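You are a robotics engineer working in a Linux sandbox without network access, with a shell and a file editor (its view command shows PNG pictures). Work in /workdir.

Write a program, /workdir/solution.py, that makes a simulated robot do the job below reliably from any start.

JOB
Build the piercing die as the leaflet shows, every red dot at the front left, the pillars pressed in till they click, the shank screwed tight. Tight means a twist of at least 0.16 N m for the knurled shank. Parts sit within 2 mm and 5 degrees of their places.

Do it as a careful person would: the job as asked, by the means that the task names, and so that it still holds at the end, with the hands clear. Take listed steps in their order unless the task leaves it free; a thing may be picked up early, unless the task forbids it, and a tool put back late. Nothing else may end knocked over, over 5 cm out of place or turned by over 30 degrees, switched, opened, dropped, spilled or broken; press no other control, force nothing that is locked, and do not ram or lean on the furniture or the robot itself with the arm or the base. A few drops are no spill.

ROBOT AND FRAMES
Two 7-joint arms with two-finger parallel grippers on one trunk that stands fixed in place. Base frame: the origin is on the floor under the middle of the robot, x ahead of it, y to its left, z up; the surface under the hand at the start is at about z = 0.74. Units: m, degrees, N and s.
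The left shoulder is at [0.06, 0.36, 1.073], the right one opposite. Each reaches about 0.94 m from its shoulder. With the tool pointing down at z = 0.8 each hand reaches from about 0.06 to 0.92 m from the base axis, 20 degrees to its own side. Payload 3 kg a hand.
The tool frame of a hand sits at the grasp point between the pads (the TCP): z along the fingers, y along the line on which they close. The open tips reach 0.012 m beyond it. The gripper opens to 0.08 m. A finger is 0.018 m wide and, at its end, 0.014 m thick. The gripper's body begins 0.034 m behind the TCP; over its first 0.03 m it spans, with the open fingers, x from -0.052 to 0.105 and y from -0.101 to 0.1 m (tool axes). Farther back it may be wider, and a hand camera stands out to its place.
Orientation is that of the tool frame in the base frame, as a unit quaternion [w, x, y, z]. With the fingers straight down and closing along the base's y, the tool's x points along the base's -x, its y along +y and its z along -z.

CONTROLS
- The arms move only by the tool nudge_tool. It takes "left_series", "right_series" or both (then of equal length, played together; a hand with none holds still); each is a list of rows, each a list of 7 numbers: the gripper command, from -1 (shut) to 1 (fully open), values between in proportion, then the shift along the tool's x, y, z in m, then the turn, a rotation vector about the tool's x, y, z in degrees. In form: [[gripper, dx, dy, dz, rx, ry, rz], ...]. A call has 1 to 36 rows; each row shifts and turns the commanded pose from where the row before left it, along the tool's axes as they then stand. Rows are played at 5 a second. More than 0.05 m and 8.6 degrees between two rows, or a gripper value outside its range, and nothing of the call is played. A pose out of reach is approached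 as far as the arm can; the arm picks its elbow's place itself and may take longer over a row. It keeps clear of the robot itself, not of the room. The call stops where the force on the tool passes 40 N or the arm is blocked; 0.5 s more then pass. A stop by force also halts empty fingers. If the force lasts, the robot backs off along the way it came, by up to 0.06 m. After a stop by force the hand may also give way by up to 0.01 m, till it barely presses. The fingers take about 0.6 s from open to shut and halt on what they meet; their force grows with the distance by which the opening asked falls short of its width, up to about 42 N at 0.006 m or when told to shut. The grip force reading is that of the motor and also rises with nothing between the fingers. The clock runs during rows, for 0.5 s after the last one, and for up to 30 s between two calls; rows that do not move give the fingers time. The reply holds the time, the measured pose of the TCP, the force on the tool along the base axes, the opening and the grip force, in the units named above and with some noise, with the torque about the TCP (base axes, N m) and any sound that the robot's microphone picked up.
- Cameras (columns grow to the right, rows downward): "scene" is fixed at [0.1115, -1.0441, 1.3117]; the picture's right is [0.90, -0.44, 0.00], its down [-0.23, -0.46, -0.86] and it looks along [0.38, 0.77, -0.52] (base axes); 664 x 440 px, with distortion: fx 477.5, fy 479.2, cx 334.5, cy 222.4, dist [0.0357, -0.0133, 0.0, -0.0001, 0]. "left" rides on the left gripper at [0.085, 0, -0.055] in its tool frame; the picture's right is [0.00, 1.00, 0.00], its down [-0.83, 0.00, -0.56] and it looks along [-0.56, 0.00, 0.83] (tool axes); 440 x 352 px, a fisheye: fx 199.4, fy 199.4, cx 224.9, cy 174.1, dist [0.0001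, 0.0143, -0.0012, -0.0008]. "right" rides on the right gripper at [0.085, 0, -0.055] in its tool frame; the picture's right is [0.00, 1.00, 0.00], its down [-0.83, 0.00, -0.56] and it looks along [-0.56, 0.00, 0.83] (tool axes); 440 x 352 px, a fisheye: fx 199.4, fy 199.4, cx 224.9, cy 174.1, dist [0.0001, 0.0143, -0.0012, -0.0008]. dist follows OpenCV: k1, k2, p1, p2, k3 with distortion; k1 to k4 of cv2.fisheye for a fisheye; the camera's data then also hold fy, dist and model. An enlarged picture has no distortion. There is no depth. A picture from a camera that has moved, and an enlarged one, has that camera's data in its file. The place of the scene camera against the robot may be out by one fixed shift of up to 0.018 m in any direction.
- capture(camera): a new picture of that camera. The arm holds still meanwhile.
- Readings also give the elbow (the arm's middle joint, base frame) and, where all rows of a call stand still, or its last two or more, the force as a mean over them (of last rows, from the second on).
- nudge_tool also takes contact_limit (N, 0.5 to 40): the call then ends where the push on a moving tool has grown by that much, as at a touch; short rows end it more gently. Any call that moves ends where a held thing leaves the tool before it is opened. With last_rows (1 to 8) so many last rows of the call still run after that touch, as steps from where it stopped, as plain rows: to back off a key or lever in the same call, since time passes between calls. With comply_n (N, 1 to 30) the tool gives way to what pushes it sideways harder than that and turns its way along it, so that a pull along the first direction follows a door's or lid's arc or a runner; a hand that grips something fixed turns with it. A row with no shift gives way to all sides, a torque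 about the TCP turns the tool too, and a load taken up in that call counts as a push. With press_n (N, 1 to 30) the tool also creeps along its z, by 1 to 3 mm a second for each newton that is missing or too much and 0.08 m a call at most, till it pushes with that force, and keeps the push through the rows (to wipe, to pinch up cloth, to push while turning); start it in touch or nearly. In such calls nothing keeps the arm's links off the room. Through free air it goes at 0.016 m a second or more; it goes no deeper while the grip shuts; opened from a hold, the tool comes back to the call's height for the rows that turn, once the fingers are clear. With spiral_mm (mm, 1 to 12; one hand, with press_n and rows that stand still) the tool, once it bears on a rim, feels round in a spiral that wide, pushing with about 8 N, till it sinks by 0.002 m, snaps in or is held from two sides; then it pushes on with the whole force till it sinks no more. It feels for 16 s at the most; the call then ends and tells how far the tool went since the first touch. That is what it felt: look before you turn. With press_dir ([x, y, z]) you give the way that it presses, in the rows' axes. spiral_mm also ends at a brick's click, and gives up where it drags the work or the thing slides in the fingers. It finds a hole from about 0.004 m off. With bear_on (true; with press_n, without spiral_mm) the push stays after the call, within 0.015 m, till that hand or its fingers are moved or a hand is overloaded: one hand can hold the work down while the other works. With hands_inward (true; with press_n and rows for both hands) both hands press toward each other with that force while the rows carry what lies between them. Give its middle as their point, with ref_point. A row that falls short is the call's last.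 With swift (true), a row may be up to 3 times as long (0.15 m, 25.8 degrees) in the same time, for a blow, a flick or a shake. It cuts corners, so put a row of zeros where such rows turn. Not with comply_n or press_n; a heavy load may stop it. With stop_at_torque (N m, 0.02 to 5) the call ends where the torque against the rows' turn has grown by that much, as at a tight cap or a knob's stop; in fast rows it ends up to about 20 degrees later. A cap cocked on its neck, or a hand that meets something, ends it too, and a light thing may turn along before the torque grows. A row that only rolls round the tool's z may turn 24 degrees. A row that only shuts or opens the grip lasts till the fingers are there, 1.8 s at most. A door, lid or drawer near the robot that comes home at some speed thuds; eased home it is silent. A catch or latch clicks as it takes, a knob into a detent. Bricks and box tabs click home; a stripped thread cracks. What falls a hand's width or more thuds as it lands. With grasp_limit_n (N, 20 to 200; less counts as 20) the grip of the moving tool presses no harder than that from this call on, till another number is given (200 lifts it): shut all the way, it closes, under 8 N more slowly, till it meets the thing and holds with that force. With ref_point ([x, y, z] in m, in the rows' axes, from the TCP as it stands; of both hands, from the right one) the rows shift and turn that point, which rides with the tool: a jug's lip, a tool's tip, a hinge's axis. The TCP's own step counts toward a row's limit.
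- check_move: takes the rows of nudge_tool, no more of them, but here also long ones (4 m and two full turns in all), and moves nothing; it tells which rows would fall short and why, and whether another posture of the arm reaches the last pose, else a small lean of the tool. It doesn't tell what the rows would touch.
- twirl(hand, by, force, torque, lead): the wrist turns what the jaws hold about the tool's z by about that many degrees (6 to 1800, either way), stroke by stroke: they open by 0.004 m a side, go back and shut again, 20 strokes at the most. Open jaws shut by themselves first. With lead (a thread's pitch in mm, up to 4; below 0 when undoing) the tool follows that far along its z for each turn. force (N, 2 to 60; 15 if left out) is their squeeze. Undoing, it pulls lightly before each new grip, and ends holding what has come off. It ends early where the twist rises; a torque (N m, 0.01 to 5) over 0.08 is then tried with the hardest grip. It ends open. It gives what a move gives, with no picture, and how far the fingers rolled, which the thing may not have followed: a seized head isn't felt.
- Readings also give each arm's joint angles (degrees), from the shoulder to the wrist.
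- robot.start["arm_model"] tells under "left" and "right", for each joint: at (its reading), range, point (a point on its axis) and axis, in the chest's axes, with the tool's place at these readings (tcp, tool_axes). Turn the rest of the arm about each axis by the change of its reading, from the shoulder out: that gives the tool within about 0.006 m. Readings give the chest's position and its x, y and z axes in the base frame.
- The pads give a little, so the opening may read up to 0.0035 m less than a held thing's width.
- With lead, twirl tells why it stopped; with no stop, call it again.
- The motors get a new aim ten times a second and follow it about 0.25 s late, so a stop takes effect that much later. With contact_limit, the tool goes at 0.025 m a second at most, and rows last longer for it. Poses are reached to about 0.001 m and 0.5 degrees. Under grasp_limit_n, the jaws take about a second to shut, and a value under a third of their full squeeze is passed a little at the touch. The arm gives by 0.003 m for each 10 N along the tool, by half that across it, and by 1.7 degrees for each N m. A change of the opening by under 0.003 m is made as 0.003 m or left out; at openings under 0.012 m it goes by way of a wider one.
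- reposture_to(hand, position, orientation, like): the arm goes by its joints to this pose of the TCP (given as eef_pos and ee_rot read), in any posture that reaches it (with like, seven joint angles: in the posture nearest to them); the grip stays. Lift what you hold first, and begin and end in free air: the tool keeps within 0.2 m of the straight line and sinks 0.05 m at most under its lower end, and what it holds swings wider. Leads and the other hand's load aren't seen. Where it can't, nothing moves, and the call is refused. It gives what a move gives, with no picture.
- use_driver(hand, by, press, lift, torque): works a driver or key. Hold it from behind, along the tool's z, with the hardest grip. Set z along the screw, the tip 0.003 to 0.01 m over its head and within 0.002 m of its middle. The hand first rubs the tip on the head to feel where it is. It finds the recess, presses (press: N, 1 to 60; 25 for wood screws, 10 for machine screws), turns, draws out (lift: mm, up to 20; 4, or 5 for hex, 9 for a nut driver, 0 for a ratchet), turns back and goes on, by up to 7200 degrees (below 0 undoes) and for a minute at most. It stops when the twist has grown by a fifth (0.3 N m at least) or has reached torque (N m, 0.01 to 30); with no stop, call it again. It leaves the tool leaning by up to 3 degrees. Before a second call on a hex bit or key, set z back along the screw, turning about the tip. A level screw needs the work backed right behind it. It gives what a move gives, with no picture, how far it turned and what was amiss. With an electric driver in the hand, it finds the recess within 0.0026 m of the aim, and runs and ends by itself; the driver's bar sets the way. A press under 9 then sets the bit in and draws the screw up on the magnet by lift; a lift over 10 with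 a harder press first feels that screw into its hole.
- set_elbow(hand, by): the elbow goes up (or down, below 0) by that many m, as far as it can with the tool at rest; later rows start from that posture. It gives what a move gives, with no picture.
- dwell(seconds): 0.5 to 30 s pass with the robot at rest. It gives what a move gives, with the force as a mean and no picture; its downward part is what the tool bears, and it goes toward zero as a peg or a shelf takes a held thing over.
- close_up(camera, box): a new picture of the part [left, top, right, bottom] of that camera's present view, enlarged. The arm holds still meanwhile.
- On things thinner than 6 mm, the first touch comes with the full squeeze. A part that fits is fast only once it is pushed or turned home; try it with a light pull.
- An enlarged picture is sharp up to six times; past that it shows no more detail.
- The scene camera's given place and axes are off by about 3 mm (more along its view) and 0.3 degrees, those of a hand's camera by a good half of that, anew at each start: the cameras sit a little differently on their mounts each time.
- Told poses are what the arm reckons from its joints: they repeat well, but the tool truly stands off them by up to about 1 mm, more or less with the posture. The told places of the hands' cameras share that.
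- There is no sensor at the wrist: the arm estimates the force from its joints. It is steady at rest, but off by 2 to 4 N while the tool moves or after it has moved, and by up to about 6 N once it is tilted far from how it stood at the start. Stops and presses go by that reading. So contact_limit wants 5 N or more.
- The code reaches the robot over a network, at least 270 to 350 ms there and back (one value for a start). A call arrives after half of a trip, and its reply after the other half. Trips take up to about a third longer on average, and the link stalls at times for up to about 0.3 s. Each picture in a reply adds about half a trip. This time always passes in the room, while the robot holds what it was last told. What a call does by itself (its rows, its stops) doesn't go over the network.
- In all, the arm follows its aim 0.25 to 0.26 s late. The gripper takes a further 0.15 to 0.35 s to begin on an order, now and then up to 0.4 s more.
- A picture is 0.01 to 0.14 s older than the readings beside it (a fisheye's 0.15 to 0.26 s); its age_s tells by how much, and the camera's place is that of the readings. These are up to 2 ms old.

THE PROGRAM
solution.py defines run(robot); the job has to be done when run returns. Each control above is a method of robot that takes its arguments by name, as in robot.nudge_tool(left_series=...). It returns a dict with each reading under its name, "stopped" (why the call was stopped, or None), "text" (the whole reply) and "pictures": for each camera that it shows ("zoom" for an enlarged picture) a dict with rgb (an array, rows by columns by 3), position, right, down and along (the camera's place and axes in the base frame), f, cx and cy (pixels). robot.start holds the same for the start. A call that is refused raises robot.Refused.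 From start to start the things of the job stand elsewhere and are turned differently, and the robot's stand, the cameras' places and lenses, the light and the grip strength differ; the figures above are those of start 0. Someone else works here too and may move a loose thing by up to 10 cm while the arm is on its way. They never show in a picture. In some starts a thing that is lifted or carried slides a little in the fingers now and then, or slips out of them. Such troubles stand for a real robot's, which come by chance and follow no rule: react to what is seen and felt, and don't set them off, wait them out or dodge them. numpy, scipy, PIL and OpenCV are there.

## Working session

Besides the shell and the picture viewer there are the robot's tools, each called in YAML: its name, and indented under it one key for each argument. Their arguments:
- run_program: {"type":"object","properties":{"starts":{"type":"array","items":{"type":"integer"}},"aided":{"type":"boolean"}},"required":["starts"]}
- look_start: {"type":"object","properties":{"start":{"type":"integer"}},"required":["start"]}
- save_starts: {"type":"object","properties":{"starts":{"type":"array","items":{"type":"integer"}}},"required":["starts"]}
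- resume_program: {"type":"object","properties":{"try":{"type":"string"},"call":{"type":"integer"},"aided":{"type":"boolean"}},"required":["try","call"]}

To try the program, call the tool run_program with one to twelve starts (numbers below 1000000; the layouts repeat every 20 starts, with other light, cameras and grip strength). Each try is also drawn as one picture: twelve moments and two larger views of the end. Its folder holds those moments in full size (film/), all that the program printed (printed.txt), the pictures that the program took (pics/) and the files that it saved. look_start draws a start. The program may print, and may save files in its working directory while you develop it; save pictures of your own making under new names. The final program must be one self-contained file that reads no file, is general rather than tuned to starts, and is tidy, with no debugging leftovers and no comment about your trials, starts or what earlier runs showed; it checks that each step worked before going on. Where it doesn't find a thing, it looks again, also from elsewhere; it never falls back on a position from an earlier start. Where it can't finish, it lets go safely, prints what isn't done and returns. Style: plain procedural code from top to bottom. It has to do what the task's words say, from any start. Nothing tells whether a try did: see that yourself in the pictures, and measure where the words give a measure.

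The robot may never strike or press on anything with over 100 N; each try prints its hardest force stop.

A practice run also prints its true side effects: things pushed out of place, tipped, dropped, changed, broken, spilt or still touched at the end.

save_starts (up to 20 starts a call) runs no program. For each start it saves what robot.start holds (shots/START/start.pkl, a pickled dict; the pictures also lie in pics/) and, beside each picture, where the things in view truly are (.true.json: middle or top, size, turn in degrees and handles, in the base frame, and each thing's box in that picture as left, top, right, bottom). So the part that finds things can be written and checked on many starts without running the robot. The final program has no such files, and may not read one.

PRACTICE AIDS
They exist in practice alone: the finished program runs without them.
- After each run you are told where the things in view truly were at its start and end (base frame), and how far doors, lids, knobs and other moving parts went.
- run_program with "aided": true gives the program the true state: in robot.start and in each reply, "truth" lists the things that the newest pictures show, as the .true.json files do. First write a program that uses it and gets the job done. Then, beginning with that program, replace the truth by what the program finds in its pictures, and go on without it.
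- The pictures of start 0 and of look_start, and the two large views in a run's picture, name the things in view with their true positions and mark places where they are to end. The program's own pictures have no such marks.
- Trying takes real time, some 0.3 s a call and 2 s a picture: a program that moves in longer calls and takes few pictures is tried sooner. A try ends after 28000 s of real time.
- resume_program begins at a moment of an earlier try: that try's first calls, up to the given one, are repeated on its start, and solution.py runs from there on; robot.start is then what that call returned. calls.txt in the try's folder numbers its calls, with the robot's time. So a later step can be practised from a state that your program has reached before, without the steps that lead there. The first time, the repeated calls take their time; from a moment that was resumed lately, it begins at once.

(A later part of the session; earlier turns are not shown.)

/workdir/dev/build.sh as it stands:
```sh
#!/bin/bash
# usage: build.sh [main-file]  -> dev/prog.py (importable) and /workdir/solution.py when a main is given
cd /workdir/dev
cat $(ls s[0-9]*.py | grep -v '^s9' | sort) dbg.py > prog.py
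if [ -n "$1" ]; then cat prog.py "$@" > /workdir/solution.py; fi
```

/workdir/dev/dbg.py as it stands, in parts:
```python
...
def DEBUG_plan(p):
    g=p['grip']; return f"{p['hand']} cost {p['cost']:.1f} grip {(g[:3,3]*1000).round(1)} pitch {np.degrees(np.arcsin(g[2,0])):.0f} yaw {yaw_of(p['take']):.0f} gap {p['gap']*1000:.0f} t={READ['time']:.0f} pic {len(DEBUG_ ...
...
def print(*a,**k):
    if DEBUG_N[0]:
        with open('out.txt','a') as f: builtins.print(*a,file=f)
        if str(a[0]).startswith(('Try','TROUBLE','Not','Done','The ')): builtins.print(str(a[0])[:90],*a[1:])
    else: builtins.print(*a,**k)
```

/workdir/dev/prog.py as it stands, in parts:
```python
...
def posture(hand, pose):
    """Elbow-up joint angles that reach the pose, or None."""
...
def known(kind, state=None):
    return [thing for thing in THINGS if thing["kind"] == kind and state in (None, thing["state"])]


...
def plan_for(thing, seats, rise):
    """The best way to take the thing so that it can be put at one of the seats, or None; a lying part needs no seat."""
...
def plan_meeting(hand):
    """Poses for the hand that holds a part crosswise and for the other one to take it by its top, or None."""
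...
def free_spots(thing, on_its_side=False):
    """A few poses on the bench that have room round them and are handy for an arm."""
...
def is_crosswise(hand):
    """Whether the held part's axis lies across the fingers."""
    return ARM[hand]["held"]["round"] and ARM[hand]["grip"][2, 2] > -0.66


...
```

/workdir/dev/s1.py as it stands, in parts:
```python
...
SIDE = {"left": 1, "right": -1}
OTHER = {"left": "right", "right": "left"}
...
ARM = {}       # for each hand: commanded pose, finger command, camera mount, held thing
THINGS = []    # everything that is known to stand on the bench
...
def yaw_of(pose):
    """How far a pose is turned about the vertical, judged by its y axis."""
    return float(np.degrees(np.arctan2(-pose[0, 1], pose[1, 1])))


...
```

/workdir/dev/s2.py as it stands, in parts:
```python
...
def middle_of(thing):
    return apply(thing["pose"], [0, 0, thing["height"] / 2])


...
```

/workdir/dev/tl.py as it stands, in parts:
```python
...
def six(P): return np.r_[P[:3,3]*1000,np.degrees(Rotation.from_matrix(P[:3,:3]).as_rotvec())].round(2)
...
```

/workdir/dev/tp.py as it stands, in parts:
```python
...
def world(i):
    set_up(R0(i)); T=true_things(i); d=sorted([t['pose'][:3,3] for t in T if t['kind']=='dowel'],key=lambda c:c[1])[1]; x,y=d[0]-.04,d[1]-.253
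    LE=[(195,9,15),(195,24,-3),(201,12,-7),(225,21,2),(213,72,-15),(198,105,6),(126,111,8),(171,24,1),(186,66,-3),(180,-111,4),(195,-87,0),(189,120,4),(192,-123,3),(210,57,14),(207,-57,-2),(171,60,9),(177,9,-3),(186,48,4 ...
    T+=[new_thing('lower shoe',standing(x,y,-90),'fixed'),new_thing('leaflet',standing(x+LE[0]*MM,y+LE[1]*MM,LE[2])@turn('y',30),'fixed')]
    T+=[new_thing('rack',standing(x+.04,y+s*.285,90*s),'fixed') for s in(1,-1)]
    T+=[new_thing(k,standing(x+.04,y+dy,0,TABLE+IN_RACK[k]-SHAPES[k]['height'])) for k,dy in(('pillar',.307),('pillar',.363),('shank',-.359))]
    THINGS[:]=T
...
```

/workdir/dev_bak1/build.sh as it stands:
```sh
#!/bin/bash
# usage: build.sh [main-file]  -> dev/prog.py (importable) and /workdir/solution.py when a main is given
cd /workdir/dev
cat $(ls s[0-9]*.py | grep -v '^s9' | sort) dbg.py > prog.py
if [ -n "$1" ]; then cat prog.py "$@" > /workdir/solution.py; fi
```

```bash
cd /workdir/dev && cat s8b.py s8c.py dbg.py m_a.py m_r.py mkres.py tl.py tp.py
```

```text
# ---------------------------------------------------------------- taking

def snapshot(hand, thing, margin=6 * MM):
    return photo(hand, np.vstack([around(corner, margin) for corner in corners_of(thing)]))


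def locate(thing, pictures, reach):
    """Fit a thing to the pictures, looking this far round. Raises if the last one does not show it there."""
    before = thing["pose"]
    best_pose(thing, pictures[-1:], grid_poses(before, reach, reach / 10), reach / 8)
    play = [2, 2, 0.6, 0, 0, 0 if thing["round"] else 2] if is_level(thing) else [2, 2, 1, 1.5, 1.5, 2]
    fit([thing], pictures, play, pivot=shift(*middle_of(thing)), reach=1.0 * MM if is_level(thing) else 2 * MM)
    score = fit([thing], pictures[-1:], [0.1, 0.1, 0, 0, 0, 0])
    print("  look", round(score, 2), DEBUG_six(inv(before) @ thing["pose"]))  # DEBUG
    DEBUG_mark("look " + thing["kind"], thing)  # DEBUG
    if score < 0.22:
        thing["pose"] = before
        lose(thing)
        raise Trouble(f"the {thing['kind']} is not where it was")


def check_neighbours(hand, thing):
    """Make sure that the loose things round this one still stand where they did."""
    others = [other for other in THINGS if other["state"] == "loose" and other is not thing
              and norm(other["pose"][:3, 3] - thing["pose"][:3, 3]) < 0.1 + other["radius"]]
    if others:
        picture = photo(hand, np.vstack([corners_of(other) for other in others + [thing]]))
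        for other in others:
            if len(edges_in(picture, other)) > 0.6 * len(other["edges"]):
                before = other["pose"]
                score = fit([other], [picture], [2, 2, 0, 0, 0, 1], pivot=shift(*middle_of(other)), reach=3 * MM)
                print("  neighbour", other["kind"], round(score, 2), DEBUG_six(inv(before) @ other["pose"])[:2])  # DEBUG
                DEBUG_mark("neighbours", *others)  # DEBUG
                other["pose"] = before
                if score < 0.15:
                    lose(other)
                    raise Trouble(f"the {other['kind']} has been moved")


def close_on(hand, thing, grip, width):
    """Shut the fingers on a thing that is to lie in them like this. Returns whether it is there."""
    set_gap(hand, 0.0)
    if abs(READ[hand + "_width"] - width + 1.0 * MM) > 3.5 * MM:
        return False
    ARM[hand].update(held=thing, grip=grip, width=READ[hand + "_width"], sight=None)
    thing["state"] = "held"
    return True


def take(plan):
    """Grip the thing as planned and lift it."""
    hand, thing = plan["hand"], plan["thing"]
    arm = ARM[hand]
    print("take", thing["kind"], DEBUG_plan(plan))  # DEBUG
    park(OTHER[hand])
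    thing["pose"] = plan["take"] @ inv(plan["grip"])
    tips = apply(plan["take"], hand_skin(0.04)[:2 * len(FINGER_SKIN)])[:, 2].min()
    depth = corners_of(thing)[:, 2].max() - tips
    arm["gap"] = min(plan["gap"], 0.08)
    travel(hand, lifted(plan["take"], depth + 0.06))
    pictures = [snapshot(hand, thing, 14 * MM)]
    locate(thing, pictures, 8 * MM)
    check_neighbours(hand, thing)
    if move(hand, lifted(thing["pose"] @ plan["grip"], depth + 8 * MM), step=0.015, contact_limit=12):
        raise Trouble(f"the hand met something above the {thing['kind']}")
    pictures.append(snapshot(hand, thing))
    locate(thing, pictures, 3 * MM)
    goal = thing["pose"] @ plan["grip"]
    if move(hand, goal, step=0.005, contact_limit=9) and measured(hand)[2, 3] > goal[2, 3] + 3 * MM:
        lose(thing)
        raise Trouble(f"the fingers met something beside the {thing['kind']}")
    grip, miss = inv(plan["grip"]), apply(inv(goal), measured(hand)[:3, 3])
    thing["stood"] = thing["pose"]
    if not close_on(hand, thing, shift(-miss[0], 0, -miss[2]) @ grip, plan["width"]):
        lose(thing)
        raise Trouble(f"the fingers did not close on the {thing['kind']}")
    check_hold(hand)
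    rise = next((rise for rise in np.arange(0.016, 0.06, 0.004) if room_for(hand, lifted(arm["aim"], rise)) > 12 * MM), 0.06)
    move(hand, lifted(arm["aim"], rise), step=0.01)


def check_hold(hand):
    """See how the thing sits between the fingers."""
    arm = ARM[hand]
    thing, before = arm["held"], arm["grip"]
    thing["pose"] = measured(hand) @ before
    picture = snapshot(hand, thing, 10 * MM)
    tool = picture["tool"]
    thing["pose"] = tool @ before
    score = fit([thing], [picture], [0.7, 0.7, 0.7, 0.3, 0.5, 0.3], pivot=tool, reach=1.2 * MM)
    if arm["sight"] and score < 0.8 * arm["sight"]:
        steady, kept = score, thing["pose"]
        poses = [tool @ shift(x, 0, z) @ turn("y", pitch) @ before for pitch in np.arange(-21, 21.1, 1.5)
                 for x in np.arange(-4, 4.1) * MM for z in np.arange(-4, 20.1) * MM]
        best_pose(thing, [picture], np.array(poses), 0.8 * MM)
        score = fit([thing], [picture], [2, 0.5, 2, 0.3, 3, 0.3], pivot=tool, reach=1.2 * MM)
        print("  slid?", round(steady, 2), round(score, 2), DEBUG_six(inv(tool) @ thing["pose"] @ inv(before)))  # DEBUG
        if score < 1.15 * steady:
            score, thing["pose"] = steady, kept
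    arm["grip"] = inv(tool) @ thing["pose"]
    arm["sight"] = arm["sight"] or score
    print("  hold", round(score, 2), DEBUG_six(arm["grip"] @ inv(before)), READ[hand + "_width"])  # DEBUG
    DEBUG_mark("hold", thing)  # DEBUG


def let_go(hand, state):
    arm = ARM[hand]
    thing, arm["held"] = arm["held"], None
    thing["state"] = state
    set_gap(hand, arm["width"] + 9 * MM)


def hand_over(hand):
    """Pass a part that is held crosswise to the other hand, which takes it by its top. Returns whether it could."""
    arm, other = ARM[hand], OTHER[hand]
    thing, meeting = arm["held"], plan_meeting(hand)
    if not meeting:
        return False
    print("hand over", hand, DEBUG_six(meeting[0]), DEBUG_six(inv(arm["grip"]) @ inv(meeting[0]) @ meeting[1]), READ["time"])  # DEBUG
    DEBUG_state("meet")  # DEBUG
    grip = inv(meeting[1]) @ meeting[0] @ arm["grip"]
    travel(hand, meeting[0])
    check_hold(hand)
    goal = thing["pose"] @ inv(grip)
    ARM[other]["gap"] = thing["width"] + 14 * MM
    travel(other, goal @ shift(z=-0.06))
    stopped = move(other, goal, step=0.006, contact_limit=8)
    if stopped or not close_on(other, thing, grip, thing["width"]):
        set_gap(other, thing["width"] + 14 * MM)
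        move(other, goal @ shift(z=-0.06), step=0.01)
        park(other)
        return False
    let_go(hand, "held")
    move(hand, arm["aim"] @ shift(z=-0.06), step=0.01)
    park(hand)
    check_hold(other)
    return True


# ---------------------------------------------------------------- seating

def seat_of(step):
    return known("lower shoe")[0]["pose"] @ shift(*np.array(step[1:4]) * MM)


def move_die(pose):
    """Take the lower shoe, with all that is on it, to be at this pose."""
    shoe = known("lower shoe")[0]
    change = pose @ inv(shoe["pose"])
    for thing in [shoe] + [thing for thing in THINGS if thing["state"] == "fitted"]:
        thing["pose"] = change @ thing["pose"]


def sight_die(hand, pictures):
    """Fit the die, as far as it is built, to this hand's pictures."""
    shoe = known("lower shoe")[0]
    move_die(ARM[hand]["shoe"])
    guides = [thing for thing in THINGS if thing["state"] == "fitted" and (thing["kind"] == "pillar" or not thing["round"])]
    before = shoe["pose"]
    score = fit([shoe] + guides, pictures, [1, 1, 0.5, 0, 0, 0.15])
    for thing in THINGS:
        if thing["state"] == "fitted" and not any(thing is guide for guide in guides):
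            thing["pose"] = shoe["pose"] @ inv(before) @ thing["pose"]
    print("  die", round(score, 2), DEBUG_six(inv(before) @ shoe["pose"]))  # DEBUG
    DEBUG_mark("die", shoe, *guides)  # DEBUG


def height_over(hand, seat):
    return apply(inv(seat), ARM[hand]["held"]["pose"][:3, 3])[2]


def lower_into(hand, seat, goal, entry):
    """Lower the held part step by step to the goal height over its seat, giving way to what pushes it aside."""
    arm = ARM[hand]
    height, stalls = entry + 1.5 * MM, 0
    move(hand, lifted(seat, height) @ inv(arm["grip"]), step=0.003)
    calm = force_on(hand)
    while height > goal and stalls < 8:
        push = force_on(hand) - calm
        print("   in", round(height / MM, 1), push.round(1), DEBUG_six(inv(seat) @ arm["held"]["pose"])[:3].round(1))  # DEBUG
        if norm(push[:2]) > 1.8:
            seat = shift(*(0.15 * MM * push[:2])) @ seat
        stalls = stalls + 1 if push[2] > 2.5 else 0
        if push[2] < 2.5 + 2 * max(stalls - 1, 0):
            height = max(height - (1.2 * MM if height > entry - 6 * MM or stalls else 6 * MM), goal)
        move(hand, lifted(seat, height) @ inv(arm["grip"]), step=0.003, trust=0)
    print("   end", round(height / MM, 1), (force_on(hand) - calm).round(1), DEBUG_six(inv(seat) @ arm["held"]["pose"])[:3].round(1))  # DEBUG
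    return height_over(hand, seat) < max(goal, 0) + 2.5 * MM


def press_home(hand):
    """Press the held pillar down till it clicks."""
    arm = ARM[hand]
    down = (-arm["aim"][2, :3]).tolist()
    if "snap" not in arm["heard"]:
        move(hand, arm["aim"], rest=10, press_n=30, press_dir=down)
    for step in (1 * MM, 3 * MM, 6 * MM):
        if "snap" not in arm["heard"]:
            move(hand, lifted(arm["aim"], -24 * MM), step=step)
    return "snap" in arm["heard"]


def screw_tight(hand):
    arm = ARM[hand]
    thing = arm["held"]
    arm["held"] = None  # DEBUG
    for _ in range(4):
        reply = ROBOT.twirl(hand=hand, by=1080, lead=1.5, torque=0.25, force=20)
        note(reply)
        arm["aim"] = measured(hand)
        print("  twirl", DEBUG_short(reply))  # DEBUG
        if reply["stopped"]:
            break
    arm["held"] = thing  # DEBUG
    arm["width"] = 0  # DEBUG
    return True


def put(hand, step, seat, fall):
    """Bring the held part to its seat in the die, let go of it and see that it sits there."""
    arm = ARM[hand]
    thing, spin, entry = arm["held"], inv(seat_of(step)) @ seat, (step[4] - step[3]) * MM
    print("put", step, hand, round(yaw_of(seat @ inv(arm["grip"]))), fall, READ["time"], len(DEBUG_LOG))  # DEBUG
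    move_die(arm["shoe"])
    travel(hand, lifted(seat_of(step) @ spin @ inv(arm["grip"]), entry + 22 * MM))
    pictures = []
    for height in (6 * MM, None):
        check_hold(hand)
        pictures.append(photo(hand, around(lifted(seat_of(step), entry)[:3, 3], 0.05 if thing["round"] else 0.12)))
        sight_die(hand, pictures)
        if height:
            move(hand, lifted(seat_of(step) @ spin @ inv(arm["grip"]), entry + height), step=0.01)
    seat = seat_of(step) @ spin
    DEBUG_state("seat")  # DEBUG
    arm["heard"] = ""
    went = lower_into(hand, seat, 6 * MM if thing["kind"] == "shank" else fall or -1.5 * MM, entry)
    print("  went", went)  # DEBUG
    if thing["kind"] == "pillar":
        print("  click", press_home(hand), DEBUG_six(inv(seat) @ thing["pose"])[:3])  # DEBUG
    if thing["kind"] == "shank":
        DEBUG_state("screw")  # DEBUG
        screw_tight(hand)
    let_go(hand, "fitted")
    thing["pose"] = seat
    move(hand, lifted(arm["aim"], 0.03), step=0.01)
    pictures = [snapshot(hand, thing, 10 * MM)]
    move(hand, lifted(arm["aim"], 0.05))
    pictures.append(snapshot(hand, thing, 10 * MM))
    best_pose(thing, pictures, np.array([lifted(seat, z * MM) for z in np.arange(-25, 25, 0.5)]), 1 * MM)
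    score = fit([thing], pictures, [1, 1, 3, 0, 0, 0 if thing["round"] else 1], reach=1.0 * MM)
    print("  after", thing["kind"], round(score, 2), DEBUG_six(inv(seat_of(step)) @ thing["pose"])[:3])  # DEBUG
    DEBUG_mark("after", thing)  # DEBUG
    thing["pose"] = seat


def set_down(hand, seat):
    """Put the held part on the bench in this pose."""
    arm = ARM[hand]
    thing = arm["held"]
    print("set down", thing["kind"], DEBUG_six(seat), READ["time"])  # DEBUG
    travel(hand, lifted(seat @ inv(arm["grip"]), 0.03))
    check_hold(hand)
    move(hand, lifted(seat, -2 * MM) @ inv(arm["grip"]), step=0.003, contact_limit=7)
    let_go(hand, "loose")
    thing["pose"] = seat
    move(hand, lifted(arm["aim"], 0.04), step=0.015)


# ---------------------------------------------------------------- the job

# For each step of the leaflet: the part, its seat's x, y and z on the lower shoe, and the height at which it enters.
STEPS = ([("dowel", x, y, 12, 24) for x, y, _ in DOWEL_HOLES] + [("die block", 0, 0, 24, 40)]
         + [(size + " button", x, 0, 24, 40) for size, x in zip(SIZES, ROW)]
         + [("pillar", x, 0, 6, 24) for x in (-76, 76)] + [("collar", x, 0, 24, 136) for x in (-76, 76)]
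         + [("stripper plate", 0, 0, 54, 136)] + [("spring", x, 0, 62, 136) for x in (-76, 76)]
         + [("punch plate", 0, 0, 94, 136)] + [(size + " punch", x, 0, 58, 104) for size, x in zip(SIZES, ROW)]
         + [("upper shoe", 0, 0, 104, 136), ("shank", 0, 0, 125.5, 137)])


def rise_for(step):
    return (step[4] - step[3] + 25) * MM


def plan_step(step, things):
    plans = [plan_for(thing, [seat_of(step)], rise_for(step)) for thing in things]
    return min(filter(None, plans), key=lambda plan: plan["cost"], default=None)


def free_spots(thing, on_its_side=False):
    """A few poses on the bench that have room round them and are handy for an arm."""
    x, y = known("lower shoe")[0]["pose"][:2, 3]
    skin, spots, chosen = skin_of(thing["solids"], 12 * MM), [], []
    for place in [(x + dx, y + dy) for dx in np.arange(-0.19, 0.12, 0.02) for dy in np.arange(-0.51, 0.52, 0.03)]:
        hand = nearer_hand(place[1])
        away = norm(place - ARM[hand]["points"][0][:2])
        if on_its_side:
            middle = heading(hand, shift(*place)) - 45 * SIDE[hand]
            poses = [lying(thing["kind"], *place, middle + yaw) for yaw in (-75, 75)]
        else:
            poses = [standing(*place, yaw) for yaw in ((0,) if thing["round"] else (-90, 0))]
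        for pose in poses:
            points = apply(pose, skin)
            room = clearance(points, [thing], 0.07)
            edge = points[:, 0].min() - x + 0.22
            if room > 0.025 and edge > 0 and norm(place - thing.get("stood", thing["pose"])[:2, 3]) > 0.04:
                spots.append((abs(away - 0.5) - 4 * room - 2 * min(edge, 0.06) + 0.1 * abs(place[1] - y), pose))
    for _, pose in sorted(spots, key=lambda entry: entry[0]):
        if len(chosen) < 6 and all(np.abs(pose - old).max() > 0.06 for old in chosen):
            chosen.append(pose)
    return chosen


def plan_aside(thing):
    """A way to move the thing to a free spot, or None."""
    return plan_for(thing, free_spots(thing), 0.05)


def plan_room(step):
    """A way to move aside what hinders the step's part, or else that part itself."""
    others = [other for other in THINGS if other["state"] == "loose"]
    for thing in known(step[0], "loose"):
        others.sort(key=lambda other: distance_to(thing["solids"], apply(inv(thing["pose"]), corners_of(other))).min())
        near = [other for other in others if other is not thing][:4]
        for away in [[]] + [[other] for other in near] + [near[:count] for count in (2, 3, 4)]:
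            for other in away:
                other["state"] = "held"
            helps = plan_aside(thing) if not away else plan_step(step, [thing]) or plan_aside(thing)
            for other in away:
                other["state"] = "loose"
            plan = helps and (plan_aside(away[-1]) if away else helps)
            if plan:
                return plan
    return None


def back_off():
    """Raise the empty hands from whatever they were doing."""
    for hand, arm in ARM.items():
        if not arm["held"]:
            if arm["aim"][2, 3] < 1.0:
                if arm["gap"] < READ[hand + "_width"] + 4 * MM and READ[hand + "_width"] > 4 * MM:
                    set_gap(hand, READ[hand + "_width"] + 10 * MM)
                move(hand, lifted(arm["aim"], 1.02 - arm["aim"][2, 3]), step=0.02)
            arm["gap"] = 0.08


def is_crosswise(hand):
    """Whether the held part's axis lies across the fingers."""
    return ARM[hand]["held"]["round"] and ARM[hand]["grip"][2, 2] > -0.66


def put_aside(hand):
    way = way_from_grip(hand, free_spots(ARM[hand]["held"], is_crosswise(hand)), 0.05)
    if not way:
        raise Trouble(f"there is no room to put the {ARM[hand]['held']['kind']} down")
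    set_down(hand, way[0])


def go_on_with(step):
    """Do the next thing that the step needs. Returns whether the step is done."""
    for hand, arm in ARM.items():
        if arm["held"]:
            if is_crosswise(hand):
                if not hand_over(hand):
                    put_aside(hand)
                return False
            way = arm["held"]["kind"] == step[0] and way_from_grip(hand, [seat_of(step)], rise_for(step))
            if way:
                put(hand, step, *way)
            else:
                put_aside(hand)
            return bool(way)
    things = known(step[0], "loose")
    for thing in LOST:
        if not thing.get("sought") or (thing["kind"] == step[0] and not things):
            DEBUG_state("search")  # DEBUG
            search(thing)
            return False
    plan = plan_step(step, things) or plan_room(step)
    if not plan:
        raise Trouble(f"there is no way to grip the {step[0]}")
    take(plan)
    return False


def do_step(step):
    DEBUG_state(STEPS.index(step))  # DEBUG
    troubles = 0
    for _ in range(30):
        try:
            DEBUG_step[0] = STEPS.index(step)  # DEBUG
            if troubles < 7 and go_on_with(step):
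                return
            if any(thing.get("sought") and thing["kind"] == step[0] for thing in LOST) and not known(step[0], "loose"):
                troubles += 4
        except Trouble as trouble:
            troubles += 1
            print(f"Trying again, as {trouble}.")
            print("   at", READ["time"], "pic", len(DEBUG_LOG), [DEBUG_six(t["pose"]) for t in LOST])  # DEBUG
            back_off()
    raise Trouble(f"the {step[0]} could not be brought to its place")
import pickle, time
np.set_printoptions(suppress=True, precision=4, linewidth=200)
DEBUG_LOG = []
def DEBUG_keep(picture):
    picture["n"] = len(DEBUG_LOG); picture["time"] = READ["time"]
    DEBUG_LOG.append(picture)
def DEBUG_dump():
    out = []
    for p in DEBUG_LOG:
        q = {k: v for k, v in p.items() if k in ("f", "centre", "told", "pose", "tool", "hand", "width", "n", "time", "tag", "things", "fits", "place")}
        q["jpg"] = cv2.imencode(".jpg", p["rgb"][..., ::-1], [cv2.IMWRITE_JPEG_QUALITY, 97, cv2.IMWRITE_JPEG_SAMPLING_FACTOR, cv2.IMWRITE_JPEG_SAMPLING_FACTOR_444])[1]
        out.append(q)
    pickle.dump(out, open("log.pkl", "wb"))

DEBUG_V=[0]
def DEBUG_rated(things,rated):
    if DEBUG_V[0] and things: print('   ',things[0]['pose'][:2,3].round(3),[(t['kind'],round(s,2)) for s,t in rated],[t.get('DEBUG_colour') for t in things[:1]])
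def DEBUG_six(P): return np.r_[P[:3,3]*1000,np.degrees(Rotation.from_matrix(P[:3,:3]).as_rotvec())].round(2)
DEBUG_CALLS=[]
def DEBUG_reply(hand,r,goal,options):
    err=((ARM[hand]['bias']+r[hand+'_eef_pos']-goal[:3,3])*1000).round(1)
    extra={k:v for k,v in r.items() if 'heard' in k}
    w,x,y,z=r[hand+'_ee_rot']; rot=np.degrees((Rotation.from_matrix(goal[:3,:3]).inv()*Rotation.from_quat([x,y,z,w])).as_rotvec()).round(1)
    line=f"{r['time']:.1f} {hand} {options} err {err} {rot} F {r[hand+'_force']} T {r[hand+'_torque']} w {r[hand+'_width']} {(r['stopped'] or '').replace('the force on the tool','F')[:60]} {extra}"
    DEBUG_CALLS.append(line)
    if r['stopped'] or 'press_n' in options or extra: print('     ',line)
def DEBUG_mark(tag,*things):
    p=DEBUG_LOG[-1]; p['tag']=tag
    p['fits']=[project(p,apply(t['pose'],edges_in(p,t)[:,:3])).astype(np.float32) for t in things]
    p['things']=[(t['kind'],t['state'],t['pose'].copy()) for t in THINGS]
def DEBUG_plan(p):
    g=p['grip']; return f"{p['hand']} cost {p['cost']:.1f} grip {(g[:3,3]*1000).round(1)} pitch {np.degrees(np.arcsin(g[2,0])):.0f} yaw {yaw_of(p['take']):.0f} gap {p['gap']*1000:.0f} t={READ['time']:.0f} pic {len(DEBUG_LOG)}"
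_dump=DEBUG_dump
def DEBUG_dump():
    _dump(); open('moves.txt','w').write('\n'.join(DEBUG_CALLS))
    pickle.dump(dict(things=[(t['kind'],t['state'],t['pose']) for t in THINGS],arm={h:{k:ARM[h].get(k) for k in('mount','bench','shoe')} for h in ARM}),open('state.pkl','wb'))
def DEBUG_short(r):
    return " | ".join(l for l in r["text"].split("\n") if not any(w in l for w in ("chest","joint angles","elbow","ee_rot")))

import copy
DEBUG_N=[0]; DEBUG_step=[0]; DEBUG_STATES=[]
class DEBUG_Robot:
    def __init__(s,r): s.r=r
    def __getattr__(s,k):
        v=getattr(s.r,k)
        if k in('start','Refused'): return v
        def f(**a):
            DEBUG_N[0]+=1; return v(**a)
        return f
def DEBUG_state(tag):
    keep=lambda t:{k:v for k,v in t.items() if k not in SHAPES[t['kind']]}
    arm={h:{**a,'held':a['held'] and [t is a['held'] for t in THINGS].index(True),'lens':{**a['lens'],'rgb':a['lens']['rgb'].shape}} for h,a in ARM.items()}
    DEBUG_STATES.append((tag,DEBUG_N[0],tag if isinstance(tag,int) else DEBUG_step[0],pickle.dumps(([keep(t) for t in THINGS],[keep(t) for t in LOST],arm,READ))))
    pickle.dump(DEBUG_STATES,open('states.pkl','wb'))
def DEBUG_restore(robot,n,blob):
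    global ROBOT
    ROBOT=DEBUG_Robot(robot); DEBUG_N[0]=n
    T,Lo,arm,R=pickle.loads(blob)
    THINGS[:]=[{**t,**SHAPES[t['kind']]} for t in T]; LOST[:]=[{**t,**SHAPES[t['kind']]} for t in Lo]; READ.update(R)
    for h,a in arm.items(): ARM[h]={**a,'held':None if a['held'] is None else THINGS[a['held']],'lens':{**a['lens'],'rgb':np.zeros(a['lens']['rgb'],np.uint8)}}

import builtins
def print(*a,**k):
    if DEBUG_N[0]:
        with open('out.txt','a') as f: builtins.print(*a,file=f)
        if str(a[0]).startswith(('Try','TROUBLE','Not','Done','The ')): builtins.print(str(a[0])[:90],*a[1:])
    else: builtins.print(*a,**k)
def run(robot):
    set_up(DEBUG_Robot(robot))
    try:
        survey()
        for step in STEPS: do_step(step)
        back_off()
    except Trouble as e: print("TROUBLE",e)
    finally:
        DEBUG_dump()
def run(robot):
    DEBUG_restore(robot,*RES)
    try:
        for step in STEPS[FIRST:]: do_step(step)
        back_off()
    except Trouble as e: print("TROUBLE",e)
    finally:
        DEBUG_dump()
import sys,pickle,subprocess,base64,zlib
# mkres.py RUN TAG[:k] [main]  -> solution.py resuming at that state
S=pickle.load(open(f'/workdir/runs/{sys.argv[1]}/states.pkl','rb')); tag,_,k=sys.argv[2].partition(':')
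e=[s for s in S if str(s[0])==tag][int(k or 0)]; n,t,blob=e[1],e[2] if len(e)>3 else e[0],e[-1]
open('/tmp/res.py','w').write(f"import base64,zlib\nRES=({n},zlib.decompress(base64.b64decode({base64.b64encode(zlib.compress(blob))!r})))\nFIRST={t!r}\n")
subprocess.run(['./build.sh','/tmp/res.py',sys.argv[3] if len(sys.argv)>3 else 'm_r.py']); print('resume',sys.argv[1],'call',n)
import sys; sys.path.insert(0,'/workdir/dev')
from prog import *
import prog
from show import *
from data import *
def draw(p,things,sc=2,gamma=.7,all=False):
    im=cv2.resize((255*(p['rgb']/255.)**gamma).astype(np.uint8),None,fx=sc,fy=sc,interpolation=cv2.INTER_CUBIC)
    for t in things:
        e=edges_in(p,t)
        for u in (project(p,apply(t['pose'],e[:,:3]))+.5)*sc-.5:
            if abs(u).max()<5000: cv2.circle(im,(int(round(u[0])),int(round(u[1]))),1 if sc>1 else 0,(0,255,0),-1)
    return im
CAM=inv(np.array(tool_pose([0,0,0])))@np.eye(4)
def old(p):
    told=camera_pose(p); s=p['state']; h=p['hand']
    w,x,y,z=s[h+'_ee_rot']; T=shift(*s[h+'_eef_pos']); T[:3,:3]=Rotation.from_quat([x,y,z,w]).as_matrix()
    return dict(rgb=p['rgb'],f=p['f'],centre=np.array([p['cx'],p['cy']])-.5,told=told,pose=told.copy(),tool=T,hand=h,width=0.08,tag=p['tag'])
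def kind_of(n):
    return {'stop collar':'collar','pillar spring':'spring','upper die shoe':'upper shoe'}.get(n,n.replace('die button','button'))
def true_things(i):
    return [new_thing(kind_of(t['name']),standing(t['centre'][0],t['centre'][1],t['yaw'],t['foot_top_z'][0])) for t in truth(i)]
def six(P): return np.r_[P[:3,3]*1000,np.degrees(Rotation.from_matrix(P[:3,:3]).as_rotvec())].round(2)
class R0:
    def __init__(s,i): s.start=start(i)
def survey(i):
    L=load(f'/workdir/runs/00{7+i//10}_start{i}')
    for p in L: p['centre']=p['centre']-.5
    return L
def restore(run):
    i=int(run.split('start')[1]); set_up(R0(i%20)); S=pickle.load(open(f'/workdir/runs/{run}/state.pkl','rb'))
    for h in SIDE: ARM[h].update(S['arm'][h])
    THINGS[:]=[new_thing(k,P,s) for k,s,P in S['things']]
    return load('/workdir/runs/'+run)
def marked(p,sc=1.0,g=.75):
    im=cv2.resize((255*(p['rgb']/255.)**g).astype(np.uint8),None,fx=sc,fy=sc,interpolation=cv2.INTER_CUBIC)
    for f in p.get('fits',[]):
        for u in (f+.5)*sc-.5:
            if abs(u).max()<5000: cv2.circle(im,(int(round(u[0])),int(round(u[1]))),1,(0,255,0),-1)
    return lab(im,f"{p['n']} {p.get('tag','')}")
from tl import *
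import time
def world(i):
    set_up(R0(i)); T=true_things(i); d=sorted([t['pose'][:3,3] for t in T if t['kind']=='dowel'],key=lambda c:c[1])[1]; x,y=d[0]-.04,d[1]-.253
    LE=[(195,9,15),(195,24,-3),(201,12,-7),(225,21,2),(213,72,-15),(198,105,6),(126,111,8),(171,24,1),(186,66,-3),(180,-111,4),(195,-87,0),(189,120,4),(192,-123,3),(210,57,14),(207,-57,-2),(171,60,9),(177,9,-3),(186,48,4),(204,-9,-1),(195,111,-2)][i]
    T+=[new_thing('lower shoe',standing(x,y,-90),'fixed'),new_thing('leaflet',standing(x+LE[0]*MM,y+LE[1]*MM,LE[2])@turn('y',30),'fixed')]
    T+=[new_thing('rack',standing(x+.04,y+s*.285,90*s),'fixed') for s in(1,-1)]
    T+=[new_thing(k,standing(x+.04,y+dy,0,TABLE+IN_RACK[k]-SHAPES[k]['height'])) for k,dy in(('pillar',.307),('pillar',.363),('shank',-.359))]
    THINGS[:]=T
if __name__=='__main__':
  for i in eval(sys.argv[1]):
    world(i); t0=time.time()
    for step in STEPS:
        for k in range(4):
            p=plan_step(step,known(step[0],'loose'))
            if p: break
            q=plan_room(step)
            print(i,step[0],'aside',q and (q['thing']['kind'],DEBUG_plan(q)[:-10]),flush=True)
            if not q: break
            q['thing']['pose']=q['seat']@inv(q['grip'])
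        t=p['thing'] if p else known(step[0],'loose')[0]
        if not p or p['cost']>float(sys.argv[2]): print(i,step[0],t['pose'][:2,3].round(2),DEBUG_plan(p)[:-10] if p else None,flush=True)
        t['pose']=seat_of(step); t['state']='fitted'
    print(i,'time',round(time.time()-t0),flush=True)
```

```bash
cd /workdir/dev && cat /tmp/l.py; ls /workdir/runs | tail -20; ls /workdir; nproc; free -g
```

```text
import sys; sys.path.insert(0,'/workdir/dev')
from tp import *
world(3)
for kind in ('spring','small button','small punch','pillar','dowel','shank'):
    t=known(kind)[0]; old=t['pose']; t['pose']=lying(kind,.53,-.43,20)
    t0=time.time(); p=plan_for(t,[],0); print(kind,DEBUG_plan(p),round(time.time()-t0,1))
    for h in SIDE:
        ARM[h].update(held=t,grip=inv(p['grip']),width=p['width']); t['state']='held'; t0=time.time()
        m=plan_meeting(h); print('  ',h,m and (six(m[0])[:3],round(yaw_of(m[0])),six(p['grip']@inv(m[0])@m[1])[2],round(yaw_of(m[1])),posture(h,m[0]).round(),posture(OTHER[h],m[1]).round()),round(time.time()-t0,1),is_crosswise(h))
        ARM[h]['held']=None
    t['pose']=old; t['state']='loose'
008_start19
009_start27
010_start0
011_start0
012_start0
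013_start0
014_start0
014_start1
014_start3
015_start3
016_start3
017_start3
018_start3
019_start3
020_start3
020_start5
021_start3
021_start5
021_start6
021_start8
dev
dev_bak1
mont.py
pics
runs
shots
solution.py
start0
2
               total        used        free      shared  buff/cache   available
Mem:               3           0           3           0           0           3
Swap:              0           0           0
```

```bash
cd /workdir/dev && ./build.sh && cat > /tmp/l.py <<'E'
import sys; sys.path.insert(0,'/workdir/dev')
from tp import *
world(3)
print([(t['kind'],t['pose'][:2,3].round(2).tolist()) for t in THINGS])
for kind in ('spring','small button','small punch','pillar','dowel','shank'):
    t=known(kind)[0]; old=t['pose']; t['pose']=free_spots(t,True)[0]; print(middle_of(t))
    t0=time.time(); p=plan_for(t,[],0); print(kind,p and DEBUG_plan(p),round(time.time()-t0,1))
    for h in SIDE:
        ARM[h].update(held=t,grip=inv(p['grip']),width=p['width']); t['state']='held'; t0=time.time()
        m=plan_meeting(h); print('  ',h,m and (six(m[0])[:3],round(yaw_of(m[0])),six(p['grip']@inv(m[0])@m[1])[2],round(yaw_of(m[1])),posture(h,m[0]).round(),posture(OTHER[h],m[1]).round()),round(time.time()-t0,1),is_crosswise(h))
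        ARM[h]['held']=None
    t['pose']=old; t['state']='loose'
E
python3 /tmp/l.py
```

```text
[('dowel', [0.66, -0.04]), ('collar', [0.55, 0.1]), ('spring', [0.47, -0.46]), ('dowel', [0.66, -0.08]), ('collar', [0.71, 0.14]), ('spring', [0.5, -0.4]), ('small button', [0.41, -0.03]), ('small punch', [0.46, -0.37]), ('medium button', [0.44, -0.23]), ('medium punch', [0.55, -0.64]), ('large button', [0.47, -0.08]), ('large punch', [0.75, -0.39]), ('die block', [0.54, -0.02]), ('stripper plate', [0.55, 0.21]), ('punch plate', [0.68, -0.82]), ('upper shoe', [0.8, -0.63]), ('lower shoe', [0.62, -0.29]), ('leaflet', [0.85, -0.27]), ('rack', [0.66, -0.01]), ('rack', [0.66, -0.57]), ('pillar', [0.66, 0.02]), ('pillar', [0.66, 0.07]), ('shank', [0.66, -0.65])]
[ 0.535 -0.5    0.755]
spring right cost 0.1 grip [-1.  0.  8.] pitch -90 yaw -46 gap 48 t=0 pic 0 0.0
   left (array([485.,  70., 820.]), -90, np.float64(35.0), 90, array([   6.,   25.,   17.,  135.,   93.,   43., -154.]), array([  18.,   28.,   27.,  125.,   66.,   15., -113.])) 0.5 True
   right (array([485., -70., 820.]), 90, np.float64(35.0), -90, array([   6.,   25.,   17.,  135.,   93.,   43., -154.]), array([  18.,   28.,   27.,  125.,   66.,   15., -113.])) 0.5 True
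[ 0.515 -0.56   0.747]
small button right cost 0.1 grip [-6.8  0.   2. ] pitch -90 yaw -84 gap 32 t=0 pic 0 0.0
   left (array([485.,  70., 820.]), -90, np.float64(29.0), 90, array([   6.,   25.,   17.,  135.,   93.,   43., -154.]), array([  17.,   28.,   27.,  125.,   67.,   15., -114.])) 0.9 True
   right (array([485., -70., 820.]), 90, np.float64(29.0), -90, array([   6.,   25.,   17.,  135.,   93.,   43., -154.]), array([  17.,   28.,   27.,  125.,   67.,   15., -114.])) 0.8 True
[ 0.555 -0.53   0.746]
small punch right cost 0.8 grip [-8.8  0.  28. ] pitch -90 yaw 101 gap 28 t=0 pic 0 0.0
   left (array([485.,  70., 820.]), -90, np.float64(55.0), 90, array([   6.,   25.,   17.,  135.,   93.,   43., -154.]), array([  17.,   28.,   28.,  125.,   67.,   15., -115.])) 0.9 True
   right (array([485., -70., 820.]), 90, np.float64(55.0), -90, array([   6.,   25.,   17.,  135.,   93.,   43., -154.]), array([  17.,   28.,   28.,  125.,   67.,   15., -115.])) 0.7 True
[ 0.455 -0.65   0.749]
pillar right cost 10.8 grip [-7.8  0.  65. ] pitch 50 yaw -96 gap 36 t=0 pic 0 0.4
   left None 12.7 True
   right None 12.3 True
[ 0.515 -0.56   0.746]
dowel right cost 0.1 grip [-7.8  0.   4. ] pitch -90 yaw -84 gap 30 t=0 pic 0 0.0
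   left (array([485.,  70., 820.]), -90, np.float64(31.0), 90, array([   6.,   25.,   17.,  135.,   93.,   43., -154.]), array([  17.,   28.,   27.,  125.,   67.,   15., -114.])) 0.9 True
   right (array([485., -70., 820.]), 90, np.float64(31.0), -90, array([   6.,   25.,   17.,  135.,   93.,   43., -154.]), array([  17.,   28.,   27.,  125.,   67.,   15., -114.])) 0.8 True
[ 0.555  -0.53    0.7552]
shank right cost 0.3 grip [-1.  0. 26.] pitch -90 yaw 101 gap 48 t=0 pic 0 0.0
   left (array([485.,  70., 820.]), -90, np.float64(53.0), 90, array([   6.,   25.,   17.,  135.,   93.,   43., -154.]), array([  18.,   28.,   27.,  125.,   66.,   15., -113.])) 0.5 True
   right (array([485., -70., 820.]), 90, np.float64(53.0), -90, array([   6.,   25.,   17.,  135.,   93.,   43., -154.]), array([  18.,   28.,   27.,  125.,   66.,   15., -113.])) 0.5 True
```

```bash
cd /workdir/runs/021_start5 && grep -n -A22 "^put ('pillar', -76" out.txt | cut -c1-200; grep -A22 "^put ('shank" out.txt | cut -c1-420; grep -h "after" ../021_start*/out.txt | awk '{print $2,$3,$4,$5,$6,$7,$8}' | sort | head -70 | column -c 200
```

```text
bash: column: command not found
```

```bash
cd /workdir/runs/021_start5 && ls; grep -n -A16 "^put ('pillar'" out.txt printed.txt | cut -c1-200 | head -40; grep -h -A22 "^put ('shank" out.txt printed.txt | cut -c1-420
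```

```text
calls.txt
film
film.png
log.pkl
moves.txt
out.txt
pics
printed.txt
solution.py
state.pkl
states.pkl
```

```bash
cd /workdir/runs/021_start5 && grep -n -i -A16 "pillar" out.txt | cut -c1-200 | sed -n 18,60p; tail -22 out.txt | cut -c1-420; cat printed.txt | head -20
```

```text
--
27:  neighbour pillar 0.55 [-1.23 -1.22]
28-  near 0.44 [-1.66 -0.72  0.31  0.    0.   -0.  ]
29-  hold 0.57 [-0.04 -0.09 -0.24  0.   -0.01 -0.  ] 0.011
30-  hold 0.6 [ 0.2  -0.05 -0.06  0.03  0.09  0.  ] 0.011
31-  die 0.59 [ 0.09  0.18  0.02  0.    0.   -0.01]
32-  hold 0.58 [ 0.13  0.01 -0.12  0.02  0.06  0.  ] 0.011
33-  die 0.58 [ 0.11  0.2   0.1   0.    0.   -0.06]
34-   in 13.5 [0. 0. 0.] [-0.1 -0.2 13.8]
35-   in 12.3 [-0.9 -0.2  1.2] [-0.2 -0.4 12.5]
36-   in 11.1 [-1.5 -2.1  1. ] [ 0.  -0.3 11.2]
37-   in 9.9 [-1.4 -0.5  1.1] [-0.   0.2 10.2]
38-   in 8.7 [ 0.4 -1.1  2.5] [-0.   0.2  8.5]
39-   in 8.7 [ 0.4 -1.1  2.5] [-0.   0.2  8.6]
40-   in 8.7 [ 0.4 -1.1  2.5] [-0.   0.2  8.6]
41-   in 8.7 [ 0.4 -1.1  2.5] [-0.   0.2  8.6]
42-   in 8.7 [ 0.4 -1.2  2.6] [-0.   0.2  8.6]
43-   in 8.7 [ 0.4 -1.1  2.6] [-0.   0.2  8.6]
--
139:('pillar', -76, 0, 6, 24) right cost 0.8 grip [  0.    0.  112.1] pitch -8 yaws 45 15 spare 9.000000000000002 fall 0.0 t=471 pic 98
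140-  hover 0.63 [-0.52 -1.53  0.13  0.    0.   -0.  ]
141:  neighbour pillar 0.67 [-0.56 -1.14]
142-  near 0.62 [-0.84 -1.35  0.32  0.    0.   -0.  ]
143-  hold 0.61 [ 0.14 -0.13 -0.35  0.4  -0.19 -0.06] 0.018
144-      490.1 right {} err [-0.1  0.  -0.1] [-0.3  0.  -0. ] F [-1.4, 0.3, -0.6] T [0.17, -0.23, 0.05] w 0.0 stopped in row 6 (right hand): the held thing left the tool; {}
145:Trying again, as the pillar slipped out of the right hand.
146-   at 490.1 pic 102 [array([715.02,  66.5 , 782.25,   0.08,  -0.05,  45.04])]
147:  search [] [('pillar', array([716.2 ,  67.21, 746.  ,   0.  ,   0.  ,  -0.01]))]
148:('pillar', -76, 0, 6, 24) right cost 0.8 grip [  0.    0.  112.1] pitch -8 yaws 45 15 spare 9.000000000000002 fall 0.0 t=508 pic 104
149-  hover 0.64 [-0.34 -1.33  0.13  0.    0.   -0.  ]
150:  neighbour pillar 0.67 [-0.5  -1.09]
151-  near 0.63 [-0.47 -1.39  0.36  0.    0.   -0.  ]
152-  hold 0.62 [-0.05 -0.07 -0.24 -0.11 -0.08  0.02] 0.018
153-  hold 0.63 [-0.06 -0.    0.09 -0.04  0.06  0.01] 0.018
154-  die 0.58 [0.21 0.62 0.77 0.   0.   0.02]
155-  hold 0.63 [-0.06 -0.01  0.03  0.01  0.05 -0.  ] 0.018
156-  die 0.54 [0.12 0.56 0.85 0.   0.   0.02]
157-   in 19.5 [0. 0. 0.] [ 0.4  0.  19.8]
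158-   in 18.3 [ 0.5 -0.6  0.7] [-0.2  0.8 18.7]
159-   in 17.1 [ 0.6 -1.3  1.1] [-0.1  0.4 17.1]
160-   in 15.9 [ 0.9 -0.8  0. ] [-0.1  0.5 16.2]
161-   in 14.7 [ 1.1 -1.1  0.4] [ 0.2  0.2 15.2]
162-   in 13.5 [0.8 0.3 1.9] [ 0.2  0.2 13.4]
  die 0.34 [-0.18  0.91 -0.93  0.    0.   -0.06]
  hold 0.67 [-0.13  0.01  0.06 -0.01 -0.06 -0.  ] 0.0297
  die 0.35 [-0.03  0.63 -0.06  0.    0.   -0.07]
   in 13.5 [0. 0. 0.] [ 0.6 -0.2 13.6]
   in 12.3 [-1.   1.5  2. ] [ 0.2  0.  12.7]
   in 11.1 [-0.4  1.4  1.8] [ 0.2 -0.3 11.9]
   in 9.9 [0.7 0.9 1.9] [ 0.3 -0.4  9.8]
   in 8.7 [0.4 0.2 2. ] [ 0.3 -0.5  9.2]
   in 7.5 [-0.8  1.2  0.2] [ 0.7 -0.3  6.9]
   in 6.3 [ 0.8 -0.2  3. ] [ 0.7 -0.3  6.9]
   in 6.3 [0.7 0.  3.3] [ 0.6 -0.2  6.9]
   in 5.1 [-0.1 -0.1  5.9] [ 0.6 -0.2  6.9]
   in 3.9 [-0.5 -0.2  8. ] [ 0.7 -0.2  6.9]
   in 2.7 [-0.2 -0.7  8.3] [0.5 0.1 6.8]
   in 1.5 [-1.8  0.2 11.1] [ 0.8 -0.   6.8]
   in 0.3 [-0.9  1.2 12.2] [ 1.  -0.1  6.8]
   in -0.9 [-1.5  0.9 15.8] [ 1.1 -0.1  6.8]
   end -2.1 [-1.8  0.7 17.9] [ 1.2 -0.1  6.8]
  went False
  twirl time: 1595.5 | left_eef_pos: [0.3588, 0.5993, 1.1009] | left_force: [0.0, 0.1, -0.4] | left_mean force: [-0.06, -0.01, -0.34] | left_torque: [0.04, 0.08, 0.06] | left_width: 0.08 | left_grip_force: 0.1 | right_eef_pos: [0.675, -0.2405, 0.9043] | right_force: [-3.7, 0.0, -0.5] | right_mean force: [-3.47, 0.16, -1.56] | right_torque: [0.05, -0.33, -0.01] | right_width: 0.0455 | right_grip_force: 0.1 | fingers r
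  twirl time: 1644.2 | left_eef_pos: [0.3589, 0.5993, 1.1009] | left_force: [2.2, 0.3, -0.6] | left_mean force: [2.36, 0.34, -0.49] | left_torque: [0.02, 0.4, 0.06] | left_width: 0.08 | left_grip_force: 0.0 | right_eef_pos: [0.6752, -0.2406, 0.9043] | right_force: [0.1, 0.0, 0.8] | right_mean force: [0.12, 0.04, 0.74] | right_torque: [0.09, 0.0, 0.16] | right_width: 0.0458 | right_grip_force: 0.1 | fingers rolled: 38
  after 0.55 [ 0.39 -0.29  0.53]
Trying again, as the pillar slipped out of the right hand.
Trying again, as the upper shoe slipped out of the right hand.
```

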